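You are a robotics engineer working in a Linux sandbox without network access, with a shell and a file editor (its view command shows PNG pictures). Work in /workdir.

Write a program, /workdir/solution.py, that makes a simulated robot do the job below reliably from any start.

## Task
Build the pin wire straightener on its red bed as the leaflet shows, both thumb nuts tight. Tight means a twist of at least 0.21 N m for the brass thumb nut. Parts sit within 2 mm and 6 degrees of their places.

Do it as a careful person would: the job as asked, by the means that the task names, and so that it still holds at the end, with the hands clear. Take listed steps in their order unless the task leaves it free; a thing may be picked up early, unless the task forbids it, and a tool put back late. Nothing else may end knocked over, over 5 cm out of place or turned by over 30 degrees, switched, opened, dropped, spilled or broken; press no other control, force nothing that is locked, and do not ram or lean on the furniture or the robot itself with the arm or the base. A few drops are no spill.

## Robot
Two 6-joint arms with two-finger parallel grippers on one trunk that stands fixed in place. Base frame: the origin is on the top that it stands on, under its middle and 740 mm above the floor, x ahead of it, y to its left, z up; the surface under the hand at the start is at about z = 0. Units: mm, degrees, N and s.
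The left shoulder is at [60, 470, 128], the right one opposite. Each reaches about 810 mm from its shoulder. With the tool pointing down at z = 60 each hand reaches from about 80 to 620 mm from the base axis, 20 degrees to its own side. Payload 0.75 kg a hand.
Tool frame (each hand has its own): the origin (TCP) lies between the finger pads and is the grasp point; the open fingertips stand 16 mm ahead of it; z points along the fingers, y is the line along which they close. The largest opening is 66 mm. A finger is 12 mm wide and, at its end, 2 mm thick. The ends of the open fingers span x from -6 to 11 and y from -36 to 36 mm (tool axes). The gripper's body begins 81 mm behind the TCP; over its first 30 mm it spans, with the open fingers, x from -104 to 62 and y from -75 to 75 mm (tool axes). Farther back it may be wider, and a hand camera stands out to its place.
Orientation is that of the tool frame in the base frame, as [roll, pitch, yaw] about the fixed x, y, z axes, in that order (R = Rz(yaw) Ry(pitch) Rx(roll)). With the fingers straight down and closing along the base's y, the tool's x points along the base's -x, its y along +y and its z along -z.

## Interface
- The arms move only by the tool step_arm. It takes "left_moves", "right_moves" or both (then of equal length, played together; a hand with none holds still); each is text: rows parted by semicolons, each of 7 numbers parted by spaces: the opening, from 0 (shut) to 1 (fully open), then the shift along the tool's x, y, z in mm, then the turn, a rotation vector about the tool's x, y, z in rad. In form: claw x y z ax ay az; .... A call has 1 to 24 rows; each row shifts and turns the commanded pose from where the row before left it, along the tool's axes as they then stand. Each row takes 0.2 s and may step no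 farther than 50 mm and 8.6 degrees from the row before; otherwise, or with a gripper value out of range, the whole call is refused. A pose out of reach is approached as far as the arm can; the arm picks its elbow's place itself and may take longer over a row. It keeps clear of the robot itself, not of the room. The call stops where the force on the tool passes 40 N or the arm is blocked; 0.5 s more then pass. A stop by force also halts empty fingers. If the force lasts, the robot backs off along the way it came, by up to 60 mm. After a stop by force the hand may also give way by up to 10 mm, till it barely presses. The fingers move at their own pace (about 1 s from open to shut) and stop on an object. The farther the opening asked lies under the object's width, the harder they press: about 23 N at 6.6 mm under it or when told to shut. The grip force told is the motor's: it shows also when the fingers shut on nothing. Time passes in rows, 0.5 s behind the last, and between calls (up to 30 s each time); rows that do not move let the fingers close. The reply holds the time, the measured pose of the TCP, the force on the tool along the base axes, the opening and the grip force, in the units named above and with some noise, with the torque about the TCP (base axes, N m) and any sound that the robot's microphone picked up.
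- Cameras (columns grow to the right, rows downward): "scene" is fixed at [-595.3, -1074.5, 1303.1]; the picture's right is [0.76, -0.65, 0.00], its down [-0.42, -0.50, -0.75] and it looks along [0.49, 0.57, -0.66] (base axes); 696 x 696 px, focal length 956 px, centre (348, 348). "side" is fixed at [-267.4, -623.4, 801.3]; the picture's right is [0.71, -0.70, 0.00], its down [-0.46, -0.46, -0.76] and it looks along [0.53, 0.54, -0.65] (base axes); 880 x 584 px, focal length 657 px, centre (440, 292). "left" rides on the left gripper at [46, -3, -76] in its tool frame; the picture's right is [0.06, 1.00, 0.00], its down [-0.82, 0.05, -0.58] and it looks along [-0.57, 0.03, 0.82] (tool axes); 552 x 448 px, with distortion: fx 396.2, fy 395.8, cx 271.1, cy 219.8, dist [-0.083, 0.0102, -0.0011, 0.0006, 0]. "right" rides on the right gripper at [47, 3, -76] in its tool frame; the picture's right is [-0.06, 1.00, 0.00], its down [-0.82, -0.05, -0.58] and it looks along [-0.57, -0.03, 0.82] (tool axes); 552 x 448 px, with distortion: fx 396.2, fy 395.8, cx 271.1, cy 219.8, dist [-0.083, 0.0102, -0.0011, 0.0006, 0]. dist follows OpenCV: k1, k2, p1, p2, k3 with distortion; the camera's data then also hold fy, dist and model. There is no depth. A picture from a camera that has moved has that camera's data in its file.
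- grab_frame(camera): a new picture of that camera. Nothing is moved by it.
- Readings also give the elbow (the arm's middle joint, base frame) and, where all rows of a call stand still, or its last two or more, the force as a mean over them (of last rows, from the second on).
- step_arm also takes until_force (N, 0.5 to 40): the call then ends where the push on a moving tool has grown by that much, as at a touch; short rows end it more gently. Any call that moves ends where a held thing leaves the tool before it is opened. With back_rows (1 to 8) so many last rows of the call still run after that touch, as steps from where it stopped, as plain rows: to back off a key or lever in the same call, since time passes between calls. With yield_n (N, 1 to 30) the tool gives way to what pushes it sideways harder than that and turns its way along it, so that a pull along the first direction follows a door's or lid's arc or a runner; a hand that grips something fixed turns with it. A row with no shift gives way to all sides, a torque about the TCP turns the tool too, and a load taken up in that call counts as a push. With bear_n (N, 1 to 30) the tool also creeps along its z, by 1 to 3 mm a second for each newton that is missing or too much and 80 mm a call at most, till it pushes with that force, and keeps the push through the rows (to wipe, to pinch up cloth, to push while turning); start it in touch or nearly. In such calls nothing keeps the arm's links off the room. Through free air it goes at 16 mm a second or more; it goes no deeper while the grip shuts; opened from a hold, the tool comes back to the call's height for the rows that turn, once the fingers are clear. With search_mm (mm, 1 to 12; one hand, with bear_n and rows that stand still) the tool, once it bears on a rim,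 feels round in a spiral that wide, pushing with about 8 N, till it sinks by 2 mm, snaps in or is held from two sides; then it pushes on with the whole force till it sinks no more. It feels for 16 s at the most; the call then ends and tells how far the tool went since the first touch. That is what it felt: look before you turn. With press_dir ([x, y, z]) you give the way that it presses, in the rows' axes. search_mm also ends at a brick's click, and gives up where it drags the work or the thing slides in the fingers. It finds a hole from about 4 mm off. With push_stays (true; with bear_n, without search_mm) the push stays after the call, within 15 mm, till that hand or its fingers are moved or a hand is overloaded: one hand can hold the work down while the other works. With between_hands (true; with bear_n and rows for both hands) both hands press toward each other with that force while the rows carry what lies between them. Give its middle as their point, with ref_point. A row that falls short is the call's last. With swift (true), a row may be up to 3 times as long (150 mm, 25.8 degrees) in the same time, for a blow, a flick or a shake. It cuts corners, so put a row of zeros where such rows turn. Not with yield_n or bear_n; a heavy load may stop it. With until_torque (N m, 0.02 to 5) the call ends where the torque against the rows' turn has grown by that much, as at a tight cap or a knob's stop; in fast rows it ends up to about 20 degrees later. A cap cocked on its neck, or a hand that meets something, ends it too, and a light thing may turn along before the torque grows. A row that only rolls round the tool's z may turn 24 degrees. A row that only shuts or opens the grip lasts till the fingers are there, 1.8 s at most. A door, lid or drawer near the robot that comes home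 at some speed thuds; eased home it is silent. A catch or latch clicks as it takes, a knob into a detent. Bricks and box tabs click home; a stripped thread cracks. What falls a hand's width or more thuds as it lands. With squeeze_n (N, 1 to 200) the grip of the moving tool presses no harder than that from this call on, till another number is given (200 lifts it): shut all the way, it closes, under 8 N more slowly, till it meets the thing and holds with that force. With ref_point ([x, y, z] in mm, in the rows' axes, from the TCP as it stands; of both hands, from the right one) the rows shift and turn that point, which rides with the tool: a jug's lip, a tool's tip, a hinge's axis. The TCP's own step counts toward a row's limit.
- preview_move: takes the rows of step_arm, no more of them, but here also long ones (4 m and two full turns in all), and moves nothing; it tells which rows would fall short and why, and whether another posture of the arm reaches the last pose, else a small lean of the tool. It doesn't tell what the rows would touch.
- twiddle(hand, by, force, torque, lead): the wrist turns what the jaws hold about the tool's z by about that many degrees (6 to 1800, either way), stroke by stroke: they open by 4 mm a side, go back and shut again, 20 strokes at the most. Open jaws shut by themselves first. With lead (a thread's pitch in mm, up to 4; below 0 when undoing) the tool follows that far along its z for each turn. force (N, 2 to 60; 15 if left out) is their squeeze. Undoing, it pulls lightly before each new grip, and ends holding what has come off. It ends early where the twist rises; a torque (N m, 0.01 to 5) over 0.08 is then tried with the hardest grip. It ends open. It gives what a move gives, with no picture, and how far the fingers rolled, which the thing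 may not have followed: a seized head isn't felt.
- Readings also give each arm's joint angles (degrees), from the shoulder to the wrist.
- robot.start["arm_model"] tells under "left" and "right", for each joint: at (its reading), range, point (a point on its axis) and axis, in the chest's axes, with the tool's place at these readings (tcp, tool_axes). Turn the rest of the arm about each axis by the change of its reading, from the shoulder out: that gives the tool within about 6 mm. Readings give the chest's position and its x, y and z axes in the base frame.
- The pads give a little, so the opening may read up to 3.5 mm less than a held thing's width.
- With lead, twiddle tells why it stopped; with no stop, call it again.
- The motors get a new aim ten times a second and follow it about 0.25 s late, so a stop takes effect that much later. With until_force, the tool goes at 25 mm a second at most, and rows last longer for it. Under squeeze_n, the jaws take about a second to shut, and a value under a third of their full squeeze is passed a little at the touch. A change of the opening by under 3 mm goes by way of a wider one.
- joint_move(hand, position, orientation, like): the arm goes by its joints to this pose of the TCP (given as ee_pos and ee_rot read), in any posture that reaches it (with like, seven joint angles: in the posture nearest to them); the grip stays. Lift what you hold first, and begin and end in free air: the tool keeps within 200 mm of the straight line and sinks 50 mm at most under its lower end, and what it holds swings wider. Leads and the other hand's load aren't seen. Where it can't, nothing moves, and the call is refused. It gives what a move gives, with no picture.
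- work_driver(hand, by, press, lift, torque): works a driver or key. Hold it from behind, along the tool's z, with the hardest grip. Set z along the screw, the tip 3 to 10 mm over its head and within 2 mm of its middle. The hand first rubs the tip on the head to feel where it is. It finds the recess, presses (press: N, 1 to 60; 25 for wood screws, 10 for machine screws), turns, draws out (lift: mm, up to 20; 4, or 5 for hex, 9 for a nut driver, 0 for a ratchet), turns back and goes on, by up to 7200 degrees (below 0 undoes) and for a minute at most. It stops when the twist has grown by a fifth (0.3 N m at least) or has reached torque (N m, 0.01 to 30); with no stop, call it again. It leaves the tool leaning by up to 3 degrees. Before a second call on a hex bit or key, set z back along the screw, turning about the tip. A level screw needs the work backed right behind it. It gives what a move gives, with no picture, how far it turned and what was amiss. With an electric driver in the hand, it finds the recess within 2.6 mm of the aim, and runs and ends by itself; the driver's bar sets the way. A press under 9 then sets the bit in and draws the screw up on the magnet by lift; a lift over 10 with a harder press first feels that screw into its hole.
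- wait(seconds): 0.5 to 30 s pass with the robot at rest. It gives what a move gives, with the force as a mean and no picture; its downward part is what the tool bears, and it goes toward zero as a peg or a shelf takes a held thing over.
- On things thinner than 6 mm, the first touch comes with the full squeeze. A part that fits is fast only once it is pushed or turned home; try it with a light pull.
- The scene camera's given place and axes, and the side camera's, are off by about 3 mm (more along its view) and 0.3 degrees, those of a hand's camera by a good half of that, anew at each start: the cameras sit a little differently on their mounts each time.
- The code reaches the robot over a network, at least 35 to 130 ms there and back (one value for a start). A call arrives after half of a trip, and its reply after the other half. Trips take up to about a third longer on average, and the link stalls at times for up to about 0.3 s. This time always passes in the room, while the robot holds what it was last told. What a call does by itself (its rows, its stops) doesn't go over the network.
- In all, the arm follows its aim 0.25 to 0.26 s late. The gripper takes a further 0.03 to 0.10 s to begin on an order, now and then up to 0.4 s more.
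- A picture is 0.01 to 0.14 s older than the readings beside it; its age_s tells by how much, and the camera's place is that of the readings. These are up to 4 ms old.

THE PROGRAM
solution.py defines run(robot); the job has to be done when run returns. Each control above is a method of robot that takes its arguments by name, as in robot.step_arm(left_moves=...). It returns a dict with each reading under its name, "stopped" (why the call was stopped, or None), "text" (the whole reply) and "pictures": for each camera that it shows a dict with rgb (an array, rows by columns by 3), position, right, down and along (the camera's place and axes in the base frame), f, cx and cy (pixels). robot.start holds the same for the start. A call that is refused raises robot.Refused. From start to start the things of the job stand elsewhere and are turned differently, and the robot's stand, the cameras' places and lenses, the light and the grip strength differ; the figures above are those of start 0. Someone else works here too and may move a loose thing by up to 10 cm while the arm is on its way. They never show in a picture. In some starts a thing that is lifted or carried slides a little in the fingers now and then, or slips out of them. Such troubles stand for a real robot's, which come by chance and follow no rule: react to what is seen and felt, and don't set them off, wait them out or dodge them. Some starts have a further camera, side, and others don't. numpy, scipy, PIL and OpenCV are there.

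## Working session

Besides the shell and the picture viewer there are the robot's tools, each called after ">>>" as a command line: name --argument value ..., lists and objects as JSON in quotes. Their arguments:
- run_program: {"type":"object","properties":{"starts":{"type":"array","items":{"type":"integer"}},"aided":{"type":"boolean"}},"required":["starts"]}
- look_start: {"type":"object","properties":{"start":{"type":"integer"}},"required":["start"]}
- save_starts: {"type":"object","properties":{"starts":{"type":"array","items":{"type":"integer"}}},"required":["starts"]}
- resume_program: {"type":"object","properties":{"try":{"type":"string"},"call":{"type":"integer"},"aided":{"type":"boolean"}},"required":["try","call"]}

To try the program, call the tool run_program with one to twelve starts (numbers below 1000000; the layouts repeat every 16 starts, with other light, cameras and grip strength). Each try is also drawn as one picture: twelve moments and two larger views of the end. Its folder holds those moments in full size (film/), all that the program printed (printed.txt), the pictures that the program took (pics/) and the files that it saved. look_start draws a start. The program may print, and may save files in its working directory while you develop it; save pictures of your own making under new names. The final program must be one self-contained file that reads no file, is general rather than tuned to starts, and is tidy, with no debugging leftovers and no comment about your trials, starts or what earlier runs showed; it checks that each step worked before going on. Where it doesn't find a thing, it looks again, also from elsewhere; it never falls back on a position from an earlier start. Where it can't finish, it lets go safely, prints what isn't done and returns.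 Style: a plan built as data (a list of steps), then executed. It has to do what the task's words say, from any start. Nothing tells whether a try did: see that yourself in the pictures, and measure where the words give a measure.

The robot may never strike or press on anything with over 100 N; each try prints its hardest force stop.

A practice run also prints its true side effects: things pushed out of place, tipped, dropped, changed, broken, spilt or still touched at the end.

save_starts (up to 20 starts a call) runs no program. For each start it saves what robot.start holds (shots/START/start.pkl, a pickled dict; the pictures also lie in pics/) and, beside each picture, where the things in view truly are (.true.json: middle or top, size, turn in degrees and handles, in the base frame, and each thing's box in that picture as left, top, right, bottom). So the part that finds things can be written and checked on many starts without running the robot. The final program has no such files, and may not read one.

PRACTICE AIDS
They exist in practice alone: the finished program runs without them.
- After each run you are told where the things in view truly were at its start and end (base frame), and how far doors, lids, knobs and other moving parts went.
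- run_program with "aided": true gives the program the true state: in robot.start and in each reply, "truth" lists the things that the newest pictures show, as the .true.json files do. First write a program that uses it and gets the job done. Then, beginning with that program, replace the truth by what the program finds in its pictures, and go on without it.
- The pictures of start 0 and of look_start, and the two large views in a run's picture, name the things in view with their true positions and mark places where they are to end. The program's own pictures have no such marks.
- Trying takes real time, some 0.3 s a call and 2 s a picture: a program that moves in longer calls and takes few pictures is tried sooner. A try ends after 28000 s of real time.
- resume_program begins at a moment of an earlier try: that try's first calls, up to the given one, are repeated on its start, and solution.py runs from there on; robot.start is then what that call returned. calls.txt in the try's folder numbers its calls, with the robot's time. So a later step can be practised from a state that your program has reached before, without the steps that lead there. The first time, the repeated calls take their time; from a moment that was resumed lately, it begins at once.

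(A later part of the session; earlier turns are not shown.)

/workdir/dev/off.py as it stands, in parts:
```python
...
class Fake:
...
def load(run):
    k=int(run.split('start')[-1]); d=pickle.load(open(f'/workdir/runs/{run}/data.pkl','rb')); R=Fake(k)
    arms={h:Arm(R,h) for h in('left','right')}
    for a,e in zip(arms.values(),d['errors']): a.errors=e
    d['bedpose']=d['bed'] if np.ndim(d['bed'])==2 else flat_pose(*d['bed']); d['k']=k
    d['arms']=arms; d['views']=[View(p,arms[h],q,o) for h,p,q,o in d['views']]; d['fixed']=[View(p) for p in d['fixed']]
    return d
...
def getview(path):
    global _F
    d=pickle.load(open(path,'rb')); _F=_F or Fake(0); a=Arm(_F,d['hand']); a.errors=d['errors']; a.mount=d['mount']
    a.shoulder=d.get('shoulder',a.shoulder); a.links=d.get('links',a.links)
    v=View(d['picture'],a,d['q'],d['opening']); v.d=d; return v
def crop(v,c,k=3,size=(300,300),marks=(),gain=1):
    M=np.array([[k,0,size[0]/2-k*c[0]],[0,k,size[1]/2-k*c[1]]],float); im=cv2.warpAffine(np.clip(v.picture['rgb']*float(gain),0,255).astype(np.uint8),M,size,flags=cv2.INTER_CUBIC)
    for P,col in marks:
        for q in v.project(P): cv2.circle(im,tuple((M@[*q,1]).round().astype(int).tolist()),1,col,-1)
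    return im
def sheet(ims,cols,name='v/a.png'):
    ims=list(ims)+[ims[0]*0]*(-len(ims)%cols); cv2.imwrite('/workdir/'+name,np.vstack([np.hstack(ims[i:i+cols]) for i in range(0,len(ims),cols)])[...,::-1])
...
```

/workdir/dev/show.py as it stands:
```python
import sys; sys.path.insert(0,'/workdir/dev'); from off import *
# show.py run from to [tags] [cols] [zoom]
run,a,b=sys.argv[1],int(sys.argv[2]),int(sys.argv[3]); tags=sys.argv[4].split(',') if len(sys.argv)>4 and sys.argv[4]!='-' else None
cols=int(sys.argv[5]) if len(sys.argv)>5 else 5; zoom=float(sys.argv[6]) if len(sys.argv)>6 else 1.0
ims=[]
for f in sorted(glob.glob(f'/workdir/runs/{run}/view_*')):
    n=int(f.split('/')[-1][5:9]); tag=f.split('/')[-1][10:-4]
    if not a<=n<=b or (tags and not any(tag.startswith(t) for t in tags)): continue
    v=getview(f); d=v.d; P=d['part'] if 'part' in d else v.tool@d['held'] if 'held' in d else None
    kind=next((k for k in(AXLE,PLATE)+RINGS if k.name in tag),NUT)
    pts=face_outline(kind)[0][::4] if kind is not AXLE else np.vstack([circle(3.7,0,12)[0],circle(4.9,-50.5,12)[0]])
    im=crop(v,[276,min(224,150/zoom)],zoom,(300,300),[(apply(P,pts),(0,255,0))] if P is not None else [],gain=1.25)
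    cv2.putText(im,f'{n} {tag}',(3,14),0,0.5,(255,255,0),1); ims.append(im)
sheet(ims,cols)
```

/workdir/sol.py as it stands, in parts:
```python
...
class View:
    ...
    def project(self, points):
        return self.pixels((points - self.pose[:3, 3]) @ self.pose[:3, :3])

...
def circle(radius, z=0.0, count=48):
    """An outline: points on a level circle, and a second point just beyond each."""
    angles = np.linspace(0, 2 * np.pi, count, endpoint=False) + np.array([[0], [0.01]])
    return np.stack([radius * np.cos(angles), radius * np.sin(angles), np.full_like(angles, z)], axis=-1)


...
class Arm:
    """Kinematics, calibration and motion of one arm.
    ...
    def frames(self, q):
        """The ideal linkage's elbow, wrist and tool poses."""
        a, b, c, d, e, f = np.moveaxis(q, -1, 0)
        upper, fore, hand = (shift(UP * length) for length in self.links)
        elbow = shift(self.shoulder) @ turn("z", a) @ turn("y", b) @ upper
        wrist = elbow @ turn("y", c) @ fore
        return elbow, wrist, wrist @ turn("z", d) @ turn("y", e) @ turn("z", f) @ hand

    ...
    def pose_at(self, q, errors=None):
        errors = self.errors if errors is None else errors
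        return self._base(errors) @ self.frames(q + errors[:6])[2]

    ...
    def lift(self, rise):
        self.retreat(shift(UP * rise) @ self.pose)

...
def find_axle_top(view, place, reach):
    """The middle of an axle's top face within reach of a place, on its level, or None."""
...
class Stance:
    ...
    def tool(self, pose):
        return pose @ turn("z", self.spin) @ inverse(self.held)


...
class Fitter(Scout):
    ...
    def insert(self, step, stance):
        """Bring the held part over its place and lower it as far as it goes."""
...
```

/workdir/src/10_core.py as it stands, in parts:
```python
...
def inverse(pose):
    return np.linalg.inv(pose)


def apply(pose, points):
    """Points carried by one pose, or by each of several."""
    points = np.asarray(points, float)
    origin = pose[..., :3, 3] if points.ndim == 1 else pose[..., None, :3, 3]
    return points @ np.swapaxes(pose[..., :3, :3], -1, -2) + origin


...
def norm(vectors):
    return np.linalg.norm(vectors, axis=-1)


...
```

View /workdir/v/a.png

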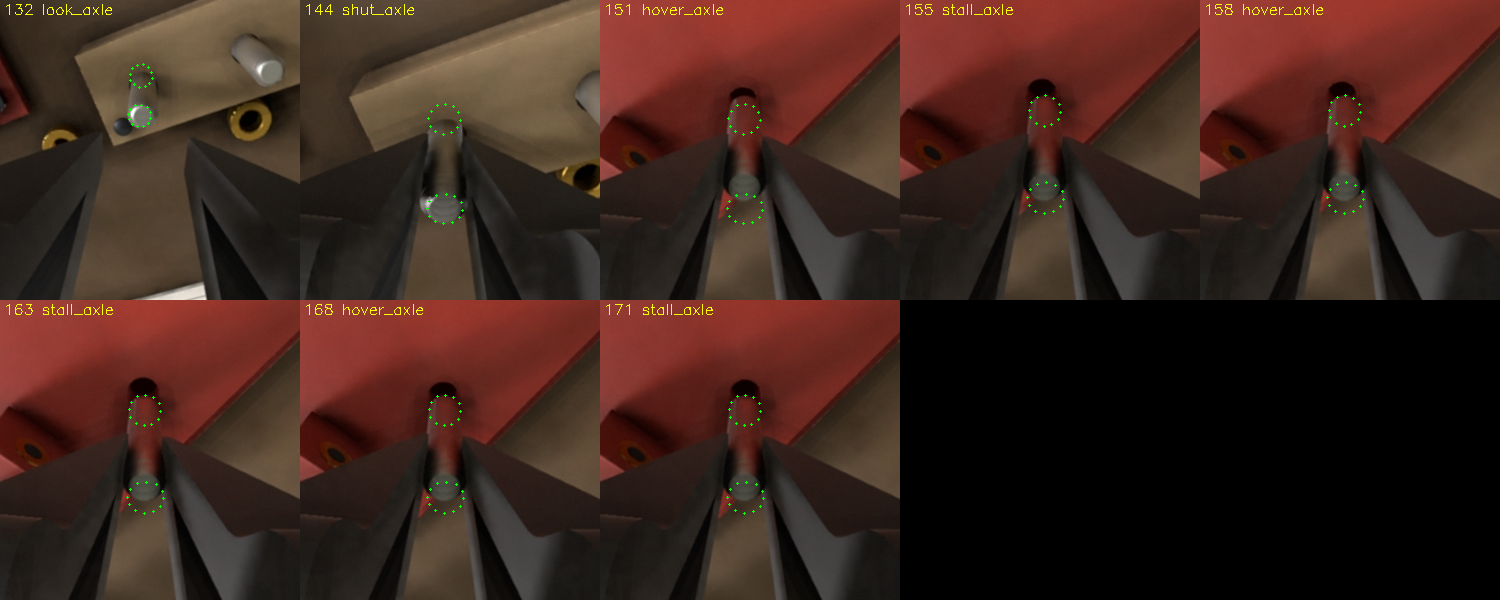

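```bash
cd /workdir && cat > dev/slides.py <<'E'
import sys; sys.path.insert(0,'/workdir/dev'); from off import *
KEY={'axle':'axle','spacer':'spacer','roller':'grooved','bridge plate':'plate','thumb nut':'nut'}
def held_truth(v,kind):
    c=[np.array(t['centre'],float) for t in v.d['truth'] or [] if KEY[kind] in t['name']]
    if not c: return None
    l=apply(inverse(v.tool),np.array(c)); i=norm(l-[3,0,15]).argmin(); return l[i],c[i]
if __name__=='__main__':
  for run in sorted(glob.glob('/workdir/runs/'+sys.argv[1]+'*')):
    ref=None;n=0
    for f in sorted(glob.glob(run+'/view_*')):
        tag=f.split('/')[-1][10:-4]
        if not tag.startswith(('shut','hover','slip')): continue
        if tag.startswith('hover') and ref is None: continue
        v=getview(f); kind=tag.split('_')[1]; h=held_truth(v,kind)
        if h is None: ref=None; continue
        if tag.startswith('shut'): ref=h[0]; n+=1; continue
        if ref is not None and norm(h[0]-ref)>2.2: print(run[-11:],f.split('/')[-1][5:-4],'in tool',ref,'->',h[0],'world move',v.tool[:3,:3]@(h[0]-ref),'at',h[1])
        ref=None
    print(run[-11:],n,'lifts')
E
python3 dev/slides.py 014; python3 - <<'E'
import pickle
d=pickle.load(open('/workdir/runs/014_start37/view_0151_hover_axle.pkl','rb')); print([t for t in d['truth'] if 'axle' in t['name']][-1])
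E
```

```text
014_start32 0155_hover_axle in tool [ 7.65  0.56 18.43] -> [ 2.43 -2.09 19.75] world move [-0.34 -5.99  0.03] at [297. -44.  58.]
014_start32 1 lifts
014_start33 0484_hover_spacer in tool [ 2.49  1.56 12.64] -> [ 3.37 -1.39 13.18] world move [-2.96 -0.77 -0.65] at [263. -16.  87.]
014_start33 0648_hover_roller in tool [2.31 1.81 8.34] -> [ 1.77 -0.75  8.11] world move [ 0.19 -2.61  0.21] at [266.  -8.  89.]
014_start33 0692_hover_roller in tool [-2.53  2.93  8.4 ] -> [-0.74  0.91  9.46] world move [ 2.25 -1.54 -1.01] at [302. -93.  87.]
014_start33 0728_hover_roller in tool [ 6.66 -0.7  10.78] -> [ 2.66  1.73 10.37] world move [-1.63 -4.36 -0.64] at [298.  15.  85.]
014_start33 0772_hover_bridge plate in tool [ 2.6   2.95 10.57] -> [ 1.9   0.57 10.56] world move [2.38 0.7  0.03] at [284. -35.  91.]
014_start33 16 lifts
014_start34 0142_hover_axle in tool [ 4.71 -2.62 19.81] -> [ 2.7   3.31 20.41] world move [ 6.18  1.14 -0.26] at [346.   6.  59.]
014_start34 0267_hover_axle in tool [-0.75  2.37 18.05] -> [ 0.96  3.8  18.19] world move [ 0.38  2.2  -0.12] at [313.  89.  56.]
014_start34 0464_hover_spacer in tool [ 2.98  3.32 11.  ] -> [ 0.87  3.44 11.63] world move [ 1.15 -1.77 -0.63] at [316.  83.  83.]
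014_start34 0501_hover_spacer in tool [ 0.24  1.09 10.41] -> [ 1.56  3.31 10.55] world move [ 1.27  2.25 -0.16] at [348. 114.  82.]
014_start34 0544_hover_roller in tool [1.19 2.62 7.05] -> [-1.19  1.5   6.68] world move [ 2.38 -1.1   0.38] at [350.  55.  88.]
014_start34 0581_hover_roller in tool [3.75 3.92 7.6 ] -> [-0.99  0.58  7.51] world move [ 5.16 -2.65  0.04] at [312.  33.  89.]
014_start34 0619_hover_roller in tool [ 1.1   3.76 11.14] -> [-1.79  2.15 12.68] world move [ 2.78 -2.36  0.2 ] at [314.  89. 103.]
014_start34 0657_hover_roller in tool [-0.19 -2.39  7.23] -> [4.39 4.09 9.26] world move [ 5.02  6.42 -0.77] at [352.   8.  88.]
014_start34 0701_slip_roller in tool [ 2.53 -3.23  8.76] -> [-59.72 -11.36  32.65] world move [-28.83 -24.27 -55.61] at [313.  87.  38.]
014_start34 0725_hover_roller in tool [ 6.2  -3.49 13.24] -> [ 7.61  1.14 14.34] world move [ 4.77 -1.39 -0.15] at [346. 118. 103.]
014_start34 0761_hover_bridge plate in tool [ 1.73 -4.96 15.65] -> [ 2.63 -2.63 17.  ] world move [-2.3  -0.09 -1.66] at [332.  63.  93.]
014_start34 17 lifts
014_start35 0149_hover_axle in tool [ 4.82 -0.55 23.01] -> [ 9.02 -2.36 20.7 ] world move [-3.47  3.73 -0.51] at [343. -87.  57.]
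014_start35 0191_hover_axle in tool [ 3.66 -0.1  23.73] -> [ 8.13 -2.19 22.4 ] world move [-3.7   3.46 -0.74] at [312. -64.  61.]
014_start35 0240_hover_axle in tool [ 3.32  0.38 19.07] -> [ 7.91 -2.38 17.75] world move [-4.76  2.77 -0.32] at [344. -36.  58.]
014_start35 0284_hover_axle in tool [ 1.03  0.66 20.91] -> [ 6.63 -1.69 21.09] world move [-4.76  3.6  -1.11] at [311.  -9.  58.]
014_start35 0327_hover_axle in tool [ 6.71 -1.38 20.76] -> [ 4.51 -2.23 25.84] world move [ 0.55 -2.7  -4.88] at [347.  17.  52.]
014_start35 5 lifts
014_start36 0148_hover_axle in tool [-1.45 -3.77 26.89] -> [11.92 -3.36 20.56] world move [-6.89 13.1   0.09] at [344. -42.  58.]
014_start36 0213_hover_axle in tool [-3.8  -1.03 19.55] -> [11.99 -4.15 16.16] world move [-10.64  12.54   0.48] at [310. -16.  58.]
014_start36 0251_hover_axle in tool [13.72  0.88 17.29] -> [10.74 -4.46 17.88] world move [-3.17 -5.26 -0.07] at [346.  11.  59.]
014_start36 0293_hover_axle in tool [12.17  0.85 19.52] -> [ 9.68 -4.17 18.86] world move [-3.14 -4.63  0.69] at [313.  36.  59.]
014_start36 0331_hover_axle in tool [ 9.69  1.69 19.59] -> [ 7.72 -3.18 19.56] world move [-2.7  -4.51  0.01] at [349.  66.  57.]
014_start36 0368_hover_spacer in tool [11.29  2.62 11.7 ] -> [11.66 -0.29 12.1 ] world move [-1.89 -2.22 -0.52] at [349. -47.  83.]
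014_start36 0411_hover_spacer in tool [11.65  3.57 10.79] -> [10.34 -4.15 11.42] world move [-6.06 -4.99 -0.31] at [314. -22.  81.]
014_start36 0481_hover_spacer in tool [ 7.96 -6.49 11.68] -> [10.75 -3.75 12.18] world move [ 0.49  3.88 -0.45] at [312.  38.  77.]
014_start36 0518_hover_spacer in tool [10.32 -2.25 11.41] -> [ 8.31 -3.96 12.2 ] world move [-0.51 -2.59 -0.78] at [349.  61.  82.]
014_start36 0558_slip_roller in tool [ 7.9  -1.57  7.73] -> [ 80.34 -88.56  81.84] world move [-97.94  12.62 -92.49] at [252.  25.   9.]
014_start36 0580_hover_roller in tool [5.48 5.4  7.76] -> [-0.55  8.55  8.82] world move [-0.48  6.84  0.54] at [346.  10.  86.]
014_start36 0616_slip_roller in tool [2.73 6.81 7.49] -> [  9.68 -30.29  65.65] world move [  7.11 -36.24 -58.68] at [322. -53.  33.]
014_start36 0681_hover_roller in tool [0.62 5.98 7.94] -> [9.2  5.72 6.93] world move [-8.29 -2.43  0.16] at [313. -13.  86.]
014_start36 0871_hover_roller in tool [ 6.68 -6.09  8.89] -> [11.05 -2.31  7.66] world move [-0.48  5.87  0.33] at [313.  40.  96.]
014_start36 0954_hover_roller in tool [3.84 5.31 9.84] -> [-4.24  5.31  9.05] world move [-2.05  7.73  1.36] at [346. -42.  84.]
014_start36 1815_hover_bridge plate in tool [-2.63  4.91 13.78] -> [-1.54  6.72 13.14] world move [-1.83 -1.19  0.32] at [333.  12.  95.]
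014_start36 17 lifts
014_start37 0151_hover_axle in tool [-3.28  0.66 19.05] -> [-1.97  3.71 27.78] world move [ 1.6   2.9  -8.73] at [348.  54.  50.]
014_start37 1 lifts
014_start38 0 lifts
014_start39 0 lifts
014_start40 0 lifts
014_start41 0 lifts
014_start42 0149_hover_axle in tool [ 4.14 -2.51 24.22] -> [11.7  -0.85 19.47] world move [-2.92  8.59 -0.4 ] at [343. -88.  57.]
014_start42 0188_hover_axle in tool [ 1.65 -1.49 23.48] -> [ 9.96 -1.94 20.1 ] world move [-4.77  7.6  -0.45] at [308. -63.  57.]
014_start42 0228_hover_axle in tool [ 0.13 -0.41 24.28] -> [ 9.29 -1.16 21.29] world move [-5.32  8.06 -0.34] at [346. -36.  59.]
014_start42 0272_hover_axle in tool [ 9.99  0.89 20.25] -> [ 6.82 -2.28 20.89] world move [-1.17 -4.37 -0.07] at [311. -10.  58.]
014_start42 0310_hover_axle in tool [10.72  0.94 18.92] -> [ 8.2  -1.27 19.2 ] world move [-0.23 -3.36  0.16] at [347.  18.  57.]
014_start42 0342_hover_spacer in tool [ 4.64  2.4  10.8 ] -> [ 0.53  3.72 11.67] world move [ 0.94  4.22 -0.83] at [347. -92.  86.]
014_start42 0381_hover_spacer in tool [ 4.1  -4.71 13.25] -> [ 6.01 -1.31 14.03] world move [ 2.2   3.07 -1.26] at [313. -71.  86.]
014_start42 0427_hover_spacer in tool [-3.07 -4.17 13.79] -> [ 5.49 -0.8  12.58] world move [-2.52  8.88 -0.88] at [348. -37.  80.]
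014_start42 0547_hover_roller in tool [3.65 2.81 7.52] -> [6.2  2.96 7.88] world move [-2.55  0.18 -0.33] at [349. -37.  87.]
014_start42 0585_hover_roller in tool [5.37 4.04 6.74] -> [7.45 2.54 6.94] world move [-1.89 -1.74 -0.17] at [312. -71.  84.]
014_start42 0626_hover_roller in tool [0.97 3.15 7.87] -> [5.85 2.95 7.58] world move [-4.9  -0.18 -0.07] at [310. -10.  87.]
014_start42 0664_hover_roller in tool [2.63 1.98 7.26] -> [-0.46  2.13  7.81] world move [-0.92  2.96 -0.54] at [350. -92.  84.]
014_start42 0734_hover_bridge plate in tool [-0.54  0.11 10.95] -> [ 0.15  3.61 11.4 ] world move [-3.5  -0.67 -0.49] at [333. -37.  91.]
014_start42 16 lifts
014_start45 0139_hover_axle in tool [-4.68 -2.96 18.71] -> [-3.52 -1.12 19.06] world move [ 0.47  2.13 -0.33] at [347. 153.  57.]
014_start45 0177_hover_axle in tool [-5.06 -4.49 17.71] -> [-3.29  0.28 17.46] world move [2.68 4.33 0.25] at [312. 182.  58.]
014_start45 0216_hover_axle in tool [-5.43 -4.65 19.07] -> [-4.76  0.39 19.37] world move [ 3.05  4.07 -0.3 ] at [348. 210.  57.]
014_start45 0256_hover_axle in tool [-4.49 -6.11 17.99] -> [-4.3   1.09 17.13] world move [4.89 5.27 0.88] at [313. 238.  60.]
014_start45 0294_hover_axle in tool [-4.41 -7.18 19.34] -> [-5.65  0.43 18.7 ] world move [6.19 4.59 0.63] at [348. 265.  60.]
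014_start45 0333_hover_spacer in tool [-3.4  -3.19 11.73] -> [-2.78  1.65 11.98] world move [ 4.21  2.46 -0.28] at [350. 150.  82.]
014_start45 0372_hover_spacer in tool [ 0.78 -7.48 12.68] -> [-3.18  0.91 13.01] world move [ 9.06  2.02 -0.02] at [310. 184.  78.]
014_start45 0408_hover_spacer in tool [-4.12 -2.77 11.97] -> [-3.78  0.06 13.15] world move [ 1.74  2.26 -1.17] at [350. 208.  82.]
014_start45 0485_hover_spacer in tool [ 9.07 -6.34 17.  ] -> [-2.55 -1.34 11.77] world move [13.5  -1.92  1.04] at [355. 261.  88.]
014_start45 0524_hover_roller in tool [-1.33 -1.57  8.04] -> [-2.18 -3.92  7.79] world move [ 0.88 -2.33  0.23] at [347. 212.  86.]
014_start45 0557_hover_roller in tool [-1.41 -0.33 10.32] -> [-0.41 -4.28  9.26] world move [-0.61 -4.05  0.97] at [311. 183. 101.]
014_start45 0595_hover_roller in tool [1.57 3.96 8.21] -> [-3.65 -3.94  7.87] world move [ 4.26 -8.46  0.16] at [309. 238.  83.]
014_start45 0629_hover_roller in tool [ 0.01 -0.66 13.36] -> [5.27 4.86 9.41] world move [ 7.21 -4.57  0.88] at [347. 156.  99.]
014_start45 0666_hover_roller in tool [ 2.04 -0.92 12.66] -> [6.64 4.45 8.79] world move [ 6.68 -4.44  0.75] at [349. 264. 102.]
014_start45 0720_hover_bridge plate in tool [-0.01  0.76 20.57] -> [-2.54  4.52 16.99] world move [3.83 0.   4.33] at [327. 212.  91.]
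014_start45 16 lifts
{'name': 'roller axle', 'centre': [348.0, 54.0, 50.0], 'size': [10.0, 10.0, 52.0], 'yaw': -131.0, 'tilt': 0, 'foot_top_z': [24.0, 76.0]}
```

```bash
cd /workdir && cat > /tmp/a.py <<'E'
import sys; sys.path.insert(0,'/workdir/dev'); from off import *
for run,n in(('014_start34',698),('014_start36',555),('014_start36',613),('014_start42',772)):
    T=pickle.load(open(f'runs/{run}/trace.pkl','rb')); f=sorted(glob.glob(f'runs/{run}/view_*slip*')); f=[x for x in f if 0<=int(x.split('view_')[1][:4])-n<6][0]; v=getview(f)
    print(run,n)
    for t in T:
        if n-5<=t['n']<=n+1: print('  ',t['n'],round(t['t'],1),t['hand'],v.arm.pose_at(t['q'])[:3,3],t['w'],t['held'])
    print([(t['name'][:9],t['centre'],t['tilt']) for t in v.d['truth'] if ('grooved' in t['name'] or 'nut' in t['name']) and not(t['centre'][2]==38)])
E
python3 /tmp/a.py; grep -a "STEP\|TROUB\|STALL\|check\|search\|sight" runs/014_start36/out.txt | sed -n '/^.5[34][0-9] /,$p' | cut -c1-140 | uniq -f5 -w12 | head -50
```

```text
014_start34 698
   693 804.0 right [ 243.79 -303.44   14.7 ] 35.3 None
   694 804.9 right [ 243.79 -303.44   14.7 ] 35.3 None
   695 805.7 right [ 243.79 -303.54   14.7 ] 35.3 None
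   697 807.8 right [ 245.27 -302.08   60.71] 35.3 roller
   698 812.5 right [ 329.79 -112.97  100.55] 0.2 roller
   699 817.0 right [340.05 103.67 100.48] 0.2 roller
[('grooved r', [290.0, -137.0, 9.0], 0)]
014_start36 555
   550 663.0 left [255.56  23.79  18.63] 34.4 None
   551 663.9 left [255.56  23.79  18.63] 34.4 None
   552 664.7 left [255.56  23.69  18.63] 34.4 None
   554 666.7 left [255.44  22.93  65.86] 34.4 roller
   555 669.2 left [327.69   4.72 122.74] 0.3 roller
   556 670.7 left [353.38   7.77 111.46] 0.3 roller
[('grooved r', [336.0, -408.0, 9.0], 0), ('grooved r', [241.0, -200.0, 9.0], 0), ('grooved r', [112.0, -78.0, 9.0], 0), ('grooved r', [252.0, 25.0, 9.0], 0), ('grooved r', [314.0, -173.0, 9.0], 0)]
014_start36 613
   608 733.0 right [ 320.42 -175.38   17.  ] 34.4 None
   609 733.9 right [ 320.32 -175.38   17.  ] 34.4 None
   610 734.7 right [ 320.32 -175.38   17.  ] 34.4 None
   612 736.8 right [ 320.31 -175.92   63.  ] 34.2 roller
   613 740.0 right [323.41 -17.94 100.27] 0.0 roller
   614 740.9 right [318.72 -22.36  99.39] 0.0 roller
[('grooved r', [336.0, -408.0, 9.0], 0), ('grooved r', [241.0, -200.0, 9.0], 0), ('grooved r', [112.0, -78.0, 9.0], 0), ('grooved r', [322.0, -53.0, 33.0], 16)]
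014_start42 772
   767 909.4 right [232.79  34.28  22.39] 26.7 None
   768 910.1 right [232.79  34.28  22.39] 26.7 None
   770 912.6 right [234.6   35.37  68.63] 0.0 thumb nut
   771 913.3 right [234.6   35.37  68.53] 0.0 thumb nut
   773 918.8 right [316.8  -27.61 224.4 ] 66.0 None
[]
[538 647]   check [0.09 0.52 0.  ] 0.72
[538 647] STEP roller at (17.5, 0) on the bed [255.36  21.95  18.  ] 13.91 ('left', 15, 322, 292)
[541 654]   sight roller [255.69  21.67  18.  ] [255.55  21.65  18.  ] 0.89
[555 669] TROUBLE the arm was stopped on its way
[558 671] TROUBLE the roller slipped out of the fingers
[561 678]  search left [192.2  -22.62 235.  ] 39.0 []
[561 678] STEP roller at (17.5, 0) on the bed [258.72  20.64  18.  ] 14.66 ('right', 15, 22, 67)
[565 691]   sight roller [258.13  21.27  18.  ] [258.14  21.33  18.  ] 0.95
[597 722]   check [-0.27  0.29  0.  ] 0.7
[597 722] STEP roller at (-17.5, -28) on the bed [ 318.89 -177.06   18.  ] 11.76 ('right', 4, 45, 15)
[600 726]   sight roller [ 319.76 -177.31   18.  ] [ 319.68 -177.47   18.  ] 0.91
[613 740] TROUBLE the arm was stopped on its way
[616 742] TROUBLE the roller slipped out of the fingers
[619 748]  search right [315.2  -28.33 235.  ] 41.3 ['roller']
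[622 755]  search right [ 240.2  -158.23  235.  ] 17.6 ['roller']
[625 759]  search right [ 367.79 -162.41  235.  ] 8.3 ['roller']
[628 763]  search right [ 261.73 -268.47  235.  ] 5.3 ['roller']
[631 767]  search right [277.7  -93.28 235.  ] 3.4 ['roller']
[634 772]  search right [ 307.02 -327.5   235.  ] 2.7 ['roller']
[638 780]  search left [420.82 109.38 235.  ] 2.0 ['roller']
[642 789]  search left [270.2 470.  235. ] 2.2 ['roller']
[645 794]  search left [ 60.2 260.  235. ] 1.6 ['roller']
[648 800]  search left [495.2 470.  235. ] 1.5 ['roller']
[651 805]  search left [420.82 109.38 235.  ] 1.2 ['roller']
[655 813]  search right [  60.2 -260.   235. ] 1.1 ['roller']
[658 819]  search right [ 552.82 -338.    235.  ] 1.3 ['roller']
[662 829]  search right [ 60.2  40.  235. ] 0.8 ['roller']
[662 829] STEP roller at (-17.5, -28) on the bed [ 245.51 -203.15   18.  ] 12.4 ('right', 4, 82, 15)
[665 835]   sight roller [ 245.49 -203.98   18.  ] [ 245.57 -203.99   18.  ] 0.97
[698 865]   STALL -20.33
[781 927] TROUBLE the roller does not go into its place
[804 949]   check [ 0.34 -1.09  0.  ] 0.75
[807 954]  search right [ 371.97 -290.    235.  ] 88.6 ['roller']
[810 958]  search right [ 153.37 -122.27  235.  ] 77.8 ['roller']
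[814 967]  search left [420.2 470.  235. ] 64.9 ['roller']
[817 972]  search left [114.55 267.16 235.  ] 65.0 ['roller']
[820 977]  search left [436.92 252.5  235.  ] 53.6 ['roller']
[824 984]  search right [ 165.2  -288.13  235.  ] 37.7 ['roller']
[827 992]  search right [ 552.82 -338.    235.  ] 45.5 ['roller']
[831 1000]  search right [  60.2 -110.   235. ] 33.1 ['roller']
[835 1009]  search left [270.2 470.  235. ] 24.4 ['roller']
[838 1014]  search left [552.82 338.   235.  ] 29.6 ['roller']
[841 1021]  search left [ 60.2 185.  235. ] 22.5 ['roller']
[844 1027]  search left [570.2 470.  235. ] 18.4 ['roller']
[847 1032]  search left [420.82 109.38 235.  ] 15.8 ['roller']
[851 1039]  search right [ 371.97 -290.    235.  ] 14.1 ['roller']
[851 1039] STEP roller at (-17.5, 28) on the bed [117.96 -81.41  18.  ] 12.69 ('left', 9, 277, 330)
[855 1049]   sight roller [118.06 -81.42  18.  ] [118.11 -81.3   18.  ] 0.86
[889 1080]   check [ 0.3  -0.69  0.  ] 0.74
[892 1086]  search left [345.2 470.  235. ] 94.1 ['roller']
```

```bash
cd /workdir && python3 dev/show.py 014_start36 550 702 slip,hover,done,stall,miss 5 0.6
```

```text
(no output)
```

View /workdir/v/a.png

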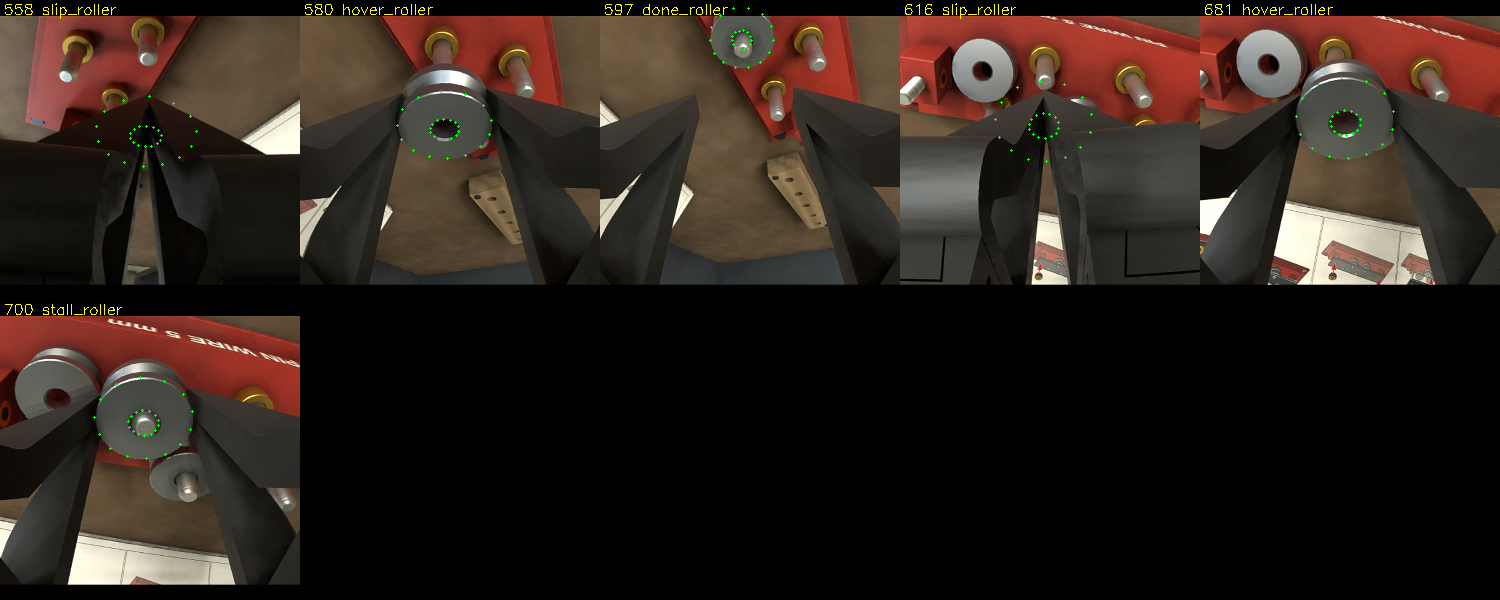

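```bash
cd /workdir
grep -a -A12 "STEP bridge" runs/014_start45/out.txt | grep -av "centre\|sink" | cut -c1-200; grep -a -B3 -A8 "^.716 " runs/014_start45/out.txt | grep -av "centre\|sink"| cut -c1-200 | tail -8
cat > /tmp/a.py <<'E'
import sys; sys.path.insert(0,'/workdir/dev'); from off import *
T=pickle.load(open(f'runs/014_start45/trace.pkl','rb')); v=getview(glob.glob('runs/014_start45/view_0720*')[0])
for t in T:
    if 712<=t['n']<=719: print(t['n'],t['hand'],v.arm.pose_at(t['q'])[:3,3],'q',t['q'],'aim',t['aim'],t['F'])
ims=[]
for f in glob.glob('runs/014_start40/view_0132*')+glob.glob('runs/014_start45/view_07[01]*plate*')+glob.glob('runs/014_start45/view_0720*'):
    v=getview(f); ims.append(crop(v,[276,224],0.8,(440,360),[(v.d['part'][None,:3,3],(0,255,0))] if 'part' in v.d else [],1.2))
sheet(ims,4)
E
python3 /tmp/a.py
```

```text
[700 800] STEP bridge plate at (0, 0) on the bed [398.77 -74.69  24.  ] 20.88 ('left', 95, 0, 0)
[700 800]   swing left [398.15 -36.14  81.81] 2 0.0 25.0
[703 805]   sight bridge plate [398.77 -74.69  24.  ] [398.63 -75.92  24.99] 0.99
[711 813]   grip True 53.9 33.0 [-0.23  0.43 -0.  ]
[713 814]   in hand [-0.18 -1.    0.14] 0.95
[716 819]     > step_arm {} :: stopped in row 3 (left hand): the arm was blocked; the commanded pose is now the measured one
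[716 819]   swing left [325.75 221.93 108.76] 0 -0.6 24.4
[711 813]   grip True 53.9 33.0 [-0.23  0.43 -0.  ]
[713 814]   in hand [-0.18 -1.    0.14] 0.95
[716 819]     > step_arm {} :: stopped in row 3 (left hand): the arm was blocked; the commanded pose is now the measured one
[716 819]   swing left [325.75 221.93 108.76] 0 -0.6 24.4
[717 821]     > step_arm {} :: stopped in row 6 (left hand): the arm was blocked; the commanded pose is now the measured one
[717 821] TROUBLE the arm was stopped on its way
[717 821]   swing left [325.75 221.93 108.76] 2 0.0 14.0
[720 824]   hover [ 0.63  1.85 -0.06] [-0.1   0.   -0.08] 0.18
712 left [399.   -69.07  37.86] q [-51.49  56.63  52.3  -31.93  43.69  53.76] aim [-51.57  56.85  51.73 -31.92  43.94  53.96] [-0.9, 3.5, 4.3]
714 left [394.67 -64.18  46.38] q [-51.58  56.42  49.89 -29.11  49.    49.96] aim [-51.58  52.2   48.31 -29.05  49.54  49.52] [5.2, -7.7, -9.1]
715 left [397.08 -67.99  57.81] q [-51.56  56.26  48.19 -28.98  49.98  49.41] aim [-51.46  52.2   48.31 -29.18  49.54  49.52] [9.4, -11.8, -12.7]
716 left [397.08 -67.23  53.15] q [-51.58  56.36  48.9  -29.03  49.16  49.55] aim [-51.38  52.2   49.46 -29.45  49.04  49.86] [0.9, -0.5, -3.6]
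717 left [394.26  68.82  33.86] q [-40.6   41.89  78.16 -37.05  47.53  70.44] aim [-26.22   6.36 114.87 -45.45  46.78  89.41] [-0.4, -0.6, -3.4]
718 left [322.48 223.73 104.21] q [-26.67   7.86 114.9  -44.46  46.75  87.65] aim [-26.22   6.36 114.87 -45.45  46.78  89.41] [2.0, -0.8, -3.3]
719 left [322.48 223.72 104.11] q [-26.69   7.84 114.94 -44.47  46.66  87.58] aim [-26.53   7.62 115.45 -44.66  46.5   87.85] [2.8, -0.6, -5.1]
```

View /workdir/v/a.png

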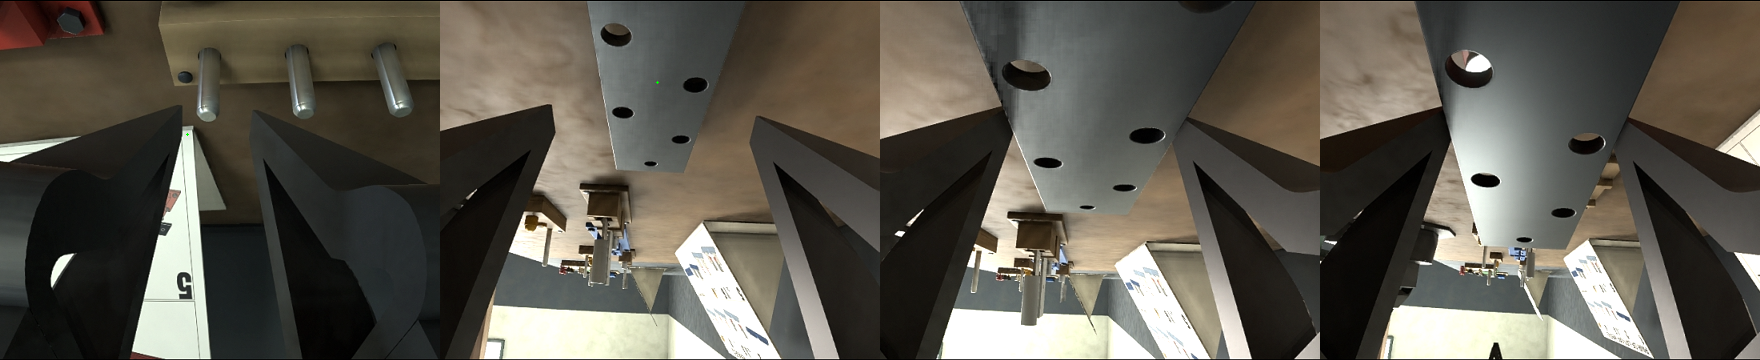

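```bash
cd /workdir && cat > /tmp/a.py <<'E'
import sys; sys.path.insert(0,'/workdir/dev'); from off import *
a=Arm(Fake(0),'left'); rows=[]
for run in sorted(glob.glob('runs/014*'))+['runs/011_start17']:
    try: T=pickle.load(open(run+'/trace.pkl','rb'))
    except: continue
    for t in T:
        e,w,tool=(norm((f[:3,3]-a.shoulder)[:2]) for f in a.frames(t['q']))
        d=t['aim'][1]-t['q0'][1]
        if t['held']=='bridge plate' and d<-2: print(run[-7:],t['n'],t['hand'][0],'elbow/wrist/tool r',round(e),round(w),round(tool),'asked',round(d,1),'lag',(t['q']-t['aim'])[1:3],t['F'])
        elif d<-4 and not t['held']: rows.append((w,(t['q']-t['aim'])[1]))
rows=np.array(rows)
for lo in range(100,600,50):
    m=(rows[:,0]>=lo)&(rows[:,0]<lo+50)
    if m.any(): print(lo,m.sum(),np.percentile(rows[m,1],[10,50,90,100]))
E
python3 /tmp/a.py
```

```text
start33 769 r elbow/wrist/tool r 68 327 321 asked -6.5 lag [1.55 0.42] [0.3, 0.3, -8.9]
start34 758 r elbow/wrist/tool r 108 361 411 asked -6.6 lag [1.84 0.33] [2.0, 0.9, -8.5]
start34 771 r elbow/wrist/tool r 215 505 594 asked -2.3 lag [2.16 0.27] [1.1, 2.2, -8.0]
start36 1812 r elbow/wrist/tool r 106 369 386 asked -6.1 lag [1.65 0.83] [0.8, -0.2, -8.9]
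start36 1837 r elbow/wrist/tool r 214 507 546 asked -3.0 lag [2.26 1.29] [3.3, 3.7, -9.1]
start36 1838 r elbow/wrist/tool r 211 506 548 asked -2.3 lag [1.55 0.13] [0.9, 0.7, -7.9]
start36 1841 r elbow/wrist/tool r 206 499 549 asked -2.8 lag [ 1.63 -0.59] [4.0, 6.6, -5.8]
start36 1858 r elbow/wrist/tool r 206 498 546 asked -3.2 lag [1.73 1.56] [2.8, 7.5, -10.0]
start36 1867 r elbow/wrist/tool r 208 501 548 asked -2.1 lag [ 2.08 -0.03] [-1.6, 0.2, -7.2]
start36 1870 r elbow/wrist/tool r 206 498 548 asked -2.0 lag [ 1.63 -0.56] [2.0, 5.6, -4.9]
start36 1894 r elbow/wrist/tool r 207 499 547 asked -3.2 lag [2.25 0.73] [4.5, 8.9, -13.6]
start42 731 r elbow/wrist/tool r 100 366 368 asked -6.0 lag [1.66 0.42] [0.7, 0.1, -8.0]
start45 714 l elbow/wrist/tool r 255 543 636 asked -4.4 lag [4.21 1.58] [5.2, -7.7, -9.1]
start45 715 l elbow/wrist/tool r 254 545 640 asked -4.2 lag [ 4.06 -0.12] [9.4, -11.8, -12.7]
start45 716 l elbow/wrist/tool r 255 544 640 asked -4.1 lag [ 4.16 -0.56] [0.9, -0.5, -3.6]
start45 717 l elbow/wrist/tool r 204 464 529 asked -50.0 lag [ 35.53 -36.71] [-0.4, -0.6, -3.4]
start45 718 l elbow/wrist/tool r 42 294 367 asked -35.5 lag [1.5  0.03] [2.0, -0.8, -3.3]
start17 879 r elbow/wrist/tool r 67 325 320 asked -6.5 lag [1.62 0.74] [1.1, -0.6, -8.5]
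start17 885 r elbow/wrist/tool r 196 484 479 asked -2.3 lag [1.33 1.07] [3.9, 6.9, -5.9]
100 1 [0.06 0.06 0.06 0.06]
150 34 [0.06 0.7  1.25 1.62]
200 208 [0.16 0.67 1.14 2.01]
250 44 [-0.28  0.52  1.21  1.48]
300 81 [0.33 0.87 1.32 1.54]
350 72 [0.36 1.02 1.36 1.72]
400 51 [0.56 1.12 1.53 2.33]
450 55 [0.94 1.36 1.62 2.68]
500 56 [1.21 1.45 1.76 2.21]
550 5 [0.7  1.29 1.63 1.71]
```

```bash
cd /workdir
cat > /tmp/a.py <<'E'
import sys; sys.path.insert(0,'/workdir/dev'); from off import *
ims=[];out=[]
for run in sorted(glob.glob('runs/014*')):
    first=False
    for f in sorted(glob.glob(run+'/view_*axle*')):
        if 'shut' in f: first=True
        elif 'hover' in f and first: first=False
        else: continue
        v=getview(f); P=v.tool@v.d['held']; top=find_axle_top(v,P[:3,3],8)
        l=None if top is None else apply(inverse(v.tool),top)-v.d['held'][:3,3]
        out.append(('S' if 'shut' in f else 'H')+(' None' if l is None else f' {l[0]:.1f},{l[1]:.1f}'))
        ims.append(crop(v,v.project(P[:3,3]),1.5,(100,120),[] if top is None else [(circle(3.7,0,6)[0]+top,(0,255,0))],1.2))
    print(run[-7:],' | '.join(out)); out=[]
sheet(ims,16)
E
python3 /tmp/a.py
```

```text
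start32 S -0.7,-0.3 | H -0.8,-0.6
start33 S -1.3,-0.8 | H -1.0,-0.9 | S 6.9,-1.2 | H 0.1,-0.4 | S -1.0,-0.4 | H -0.9,-0.4 | S 2.4,-1.9 | H -0.2,-0.5 | S 0.1,-1.4 | H -0.2,-0.5
start34 S -0.0,-0.0 | H 0.1,-0.6 | S -0.0,-1.1 | H 0.2,-0.8 | S -0.1,-0.8 | H 0.1,-0.6 | S -0.2,-0.8 | H 0.6,-0.6 | S -0.5,-0.9 | H -0.4,-0.8
start35 S 0.6,0.5 | H 0.4,-0.0 | S 0.9,0.3 | H 0.7,0.1 | S 0.9,0.4 | H 1.1,-0.0 | S 1.5,0.6 | H 2.0,-0.2 | S 0.8,-0.2 | H 3.9,-0.3
start36 S -0.3,0.6 | H -0.5,0.2 | S 0.5,0.2 | H 0.8,-0.2 | S 0.3,0.1 | H 0.5,-0.2 | S -0.2,-0.4 | H -0.2,-0.4 | S 0.3,-0.3 | H -0.3,-0.2
start37 S 0.3,-1.0 | H 5.6,-1.0
start38 
start39 
start40 
start41 
start42 S 0.7,0.3 | H 0.8,-0.4 | S 0.9,-0.1 | H 0.9,-0.1 | S 1.3,0.1 | H 1.3,0.1 | S 0.5,-0.2 | H 0.6,-0.3 | S 0.7,-0.5 | H 0.5,-0.4
start45 S 0.3,-1.0 | H 0.3,-0.8 | S 1.4,-1.0 | H 0.3,-0.8 | S -0.3,-0.8 | H -0.6,-0.9 | S 5.7,-0.4 | H 0.2,-1.0 | S 5.7,-0.2 | H -0.1,-0.7
```

View /workdir/v/a.png

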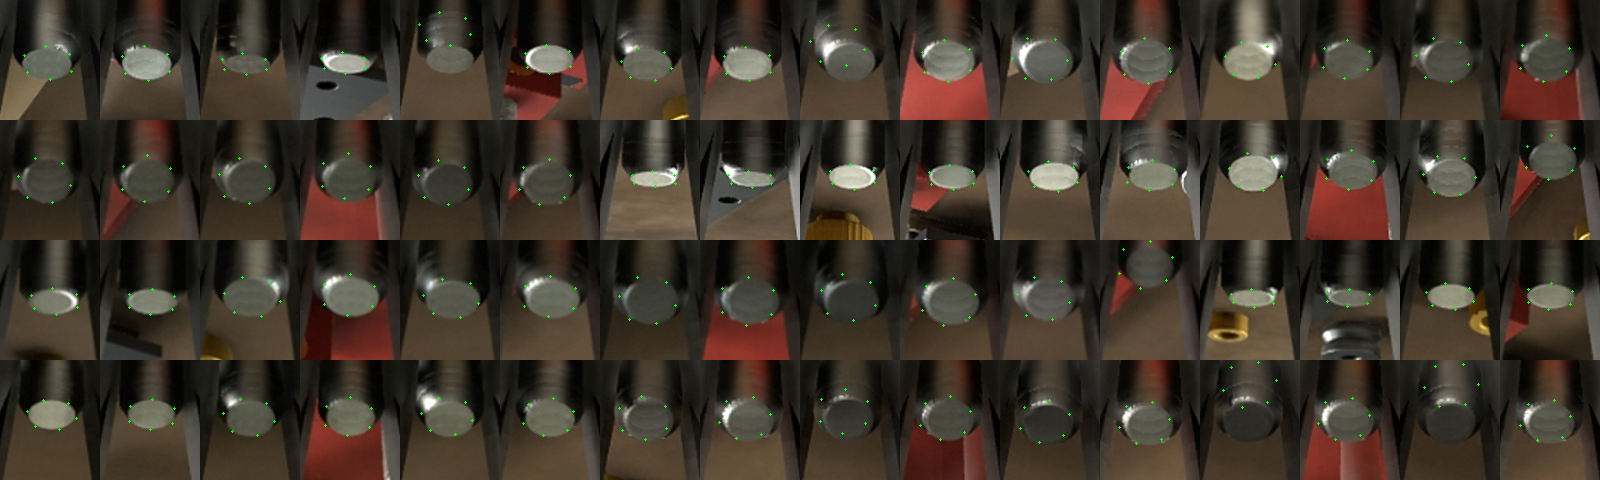

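```bash
cd /workdir && sed -n '/^.93[0-9] /,/^.99[0-9] /p' runs/014_start42/out.txt | cut -c1-110 | grep -av swing | awk '{printf "%s |", $0; if (NR%2==0) print ""}' | sed 's/  */ /g' | head -34; cat runs/014_start36/pics/$(ls runs/014_start36/pics | grep json | sed -n 200p) | head -c 700; ls runs/014_start36/pics | sed -n 300,306p
```

```text
[931 1109] sink [ 1.29 -1.2 15.51] [0.4, -1.5, 2.5] |[932 1110] sink [ 0.51 -0.27 9.24] [-0.1, 0.1, 0.8] |
[933 1111] sink [-0.11 0.18 3.02] [-0.5, 0.3, 1.1] |[934 1112] sink [-0.3 0.74 -1.08] [0.3, 0.4, 1.7] |
[936 1113] grip True 26.9 32.8 [1.03 0.31 2.52] |[938 1114] in hand [-0.46 0.08 0. ] 0.91 |
[942 1119] hover [-0.05 -0.2 0. ] [0. 0. 0.] 0.82 |[942 1119] centre 2.49 21.44 -0.3 |
[943 1120] centre 1.76 17.98 1.3 |[944 1121] centre 1.56 10.24 1.2 |
[945 1122] centre 0.53 4.31 -0.2 |[946 1122] centre 0.49 0.26 -0.2 |
[947 1123] sink [-0.07 -0.12 7.1 ] [1.0, -1.4, 0.3] |[948 1124] sink [-0.04 -0.21 5.86] [-0.6, 0.6, 0.5] |
[949 1124] sink [ 0.25 -0.46 5.07] [-0.1, 0.4, 4.6] |[950 1125] sink [-0.04 -0.22 4.46] [-0.6, 1.1, 6.6] |
[950 1125] STALL -0.04 |[956 1129] hover [0.06 0.01 0. ] [-0. 0. -0.] 0.87 |
[956 1129] centre 1.5 11.44 -2.3 |[957 1130] centre 0.22 8.03 0.1 |
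[958 1131] centre 0.89 4.97 0.9 |[959 1132] centre 0.75 2.07 1.4 |
[960 1132] centre 1.07 -1.94 0.7 |[961 1133] centre 0.65 1.57 -0.9 |
[962 1134] centre 1.38 -5.03 0.4 |[963 1135] centre 1.22 2.15 -2.1 |
[964 1135] centre 0.24 0.46 -0.6 |[965 1136] sink [ 0.37 -0.3 6.91] [1.7, -2.3, 1.6] |
[966 1137] sink [0.31 0.3 4.41] [-0.8, 0.1, 2.3] |[967 1138] sink [0.1 0.2 4.31] [-0.7, 2.0, 1.1] |
[968 1138] sink [ 0.15 -0.08 4.29] [-5.1, 7.2, 3.3] |[968 1138] STALL -0.21 |
[973 1141] hover [0.13 0.01 0. ] [ 0. -0. -0.] 0.81 |[973 1141] centre 2.22 10.33 -3.3 |
[974 1142] centre 0.97 9.23 0.4 |[975 1143] centre 0.45 5.3 1.5 |
[976 1144] centre 0.34 1.57 0.4 |[977 1145] sink [-0.14 -0.28 6.13] [-0.8, 0.4, 0.1] |
[978 1145] sink [-0.07 -0.46 5.11] [1.7, -2.1, 5.9] |[978 1145] STALL 0.61 |
[984 1149] hover [ 0.04 0. -0. ] [-0. 0. 0.] 0.8 |[984 1149] centre 4.22 11.44 -2.4 |
[985 1150] centre 1.72 0.79 -0.5 |[986 1151] centre 0.92 0.84 -0.8 |
[987 1152] centre 1.73 0.18 0.6 |[988 1152] centre 1.05 1.5 -1.3 |
[989 1153] centre 0.67 -0.55 0.4 |[990 1154] centre 0.37 -1.12 0.2 |
{"position": [399.6, -348.1, 95.4], "right": [-0.9987, 0.038, 0.0348], "down": [0.051, 0.6235, 0.7802], "along": [0.008, 0.7809, -0.6246], "f": 396.2, "cx": 271.1, "cy": 219.8, "fy": 395.8, "dist": [-0.083, 0.0102, -0.0011, 0.0006, 0], "model": "radial", "age_s": 0.034}1706_left.png
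1709_left.json
1709_left.png
1712_left.json
1712_left.png
1715_left.json
1715_left.png
```

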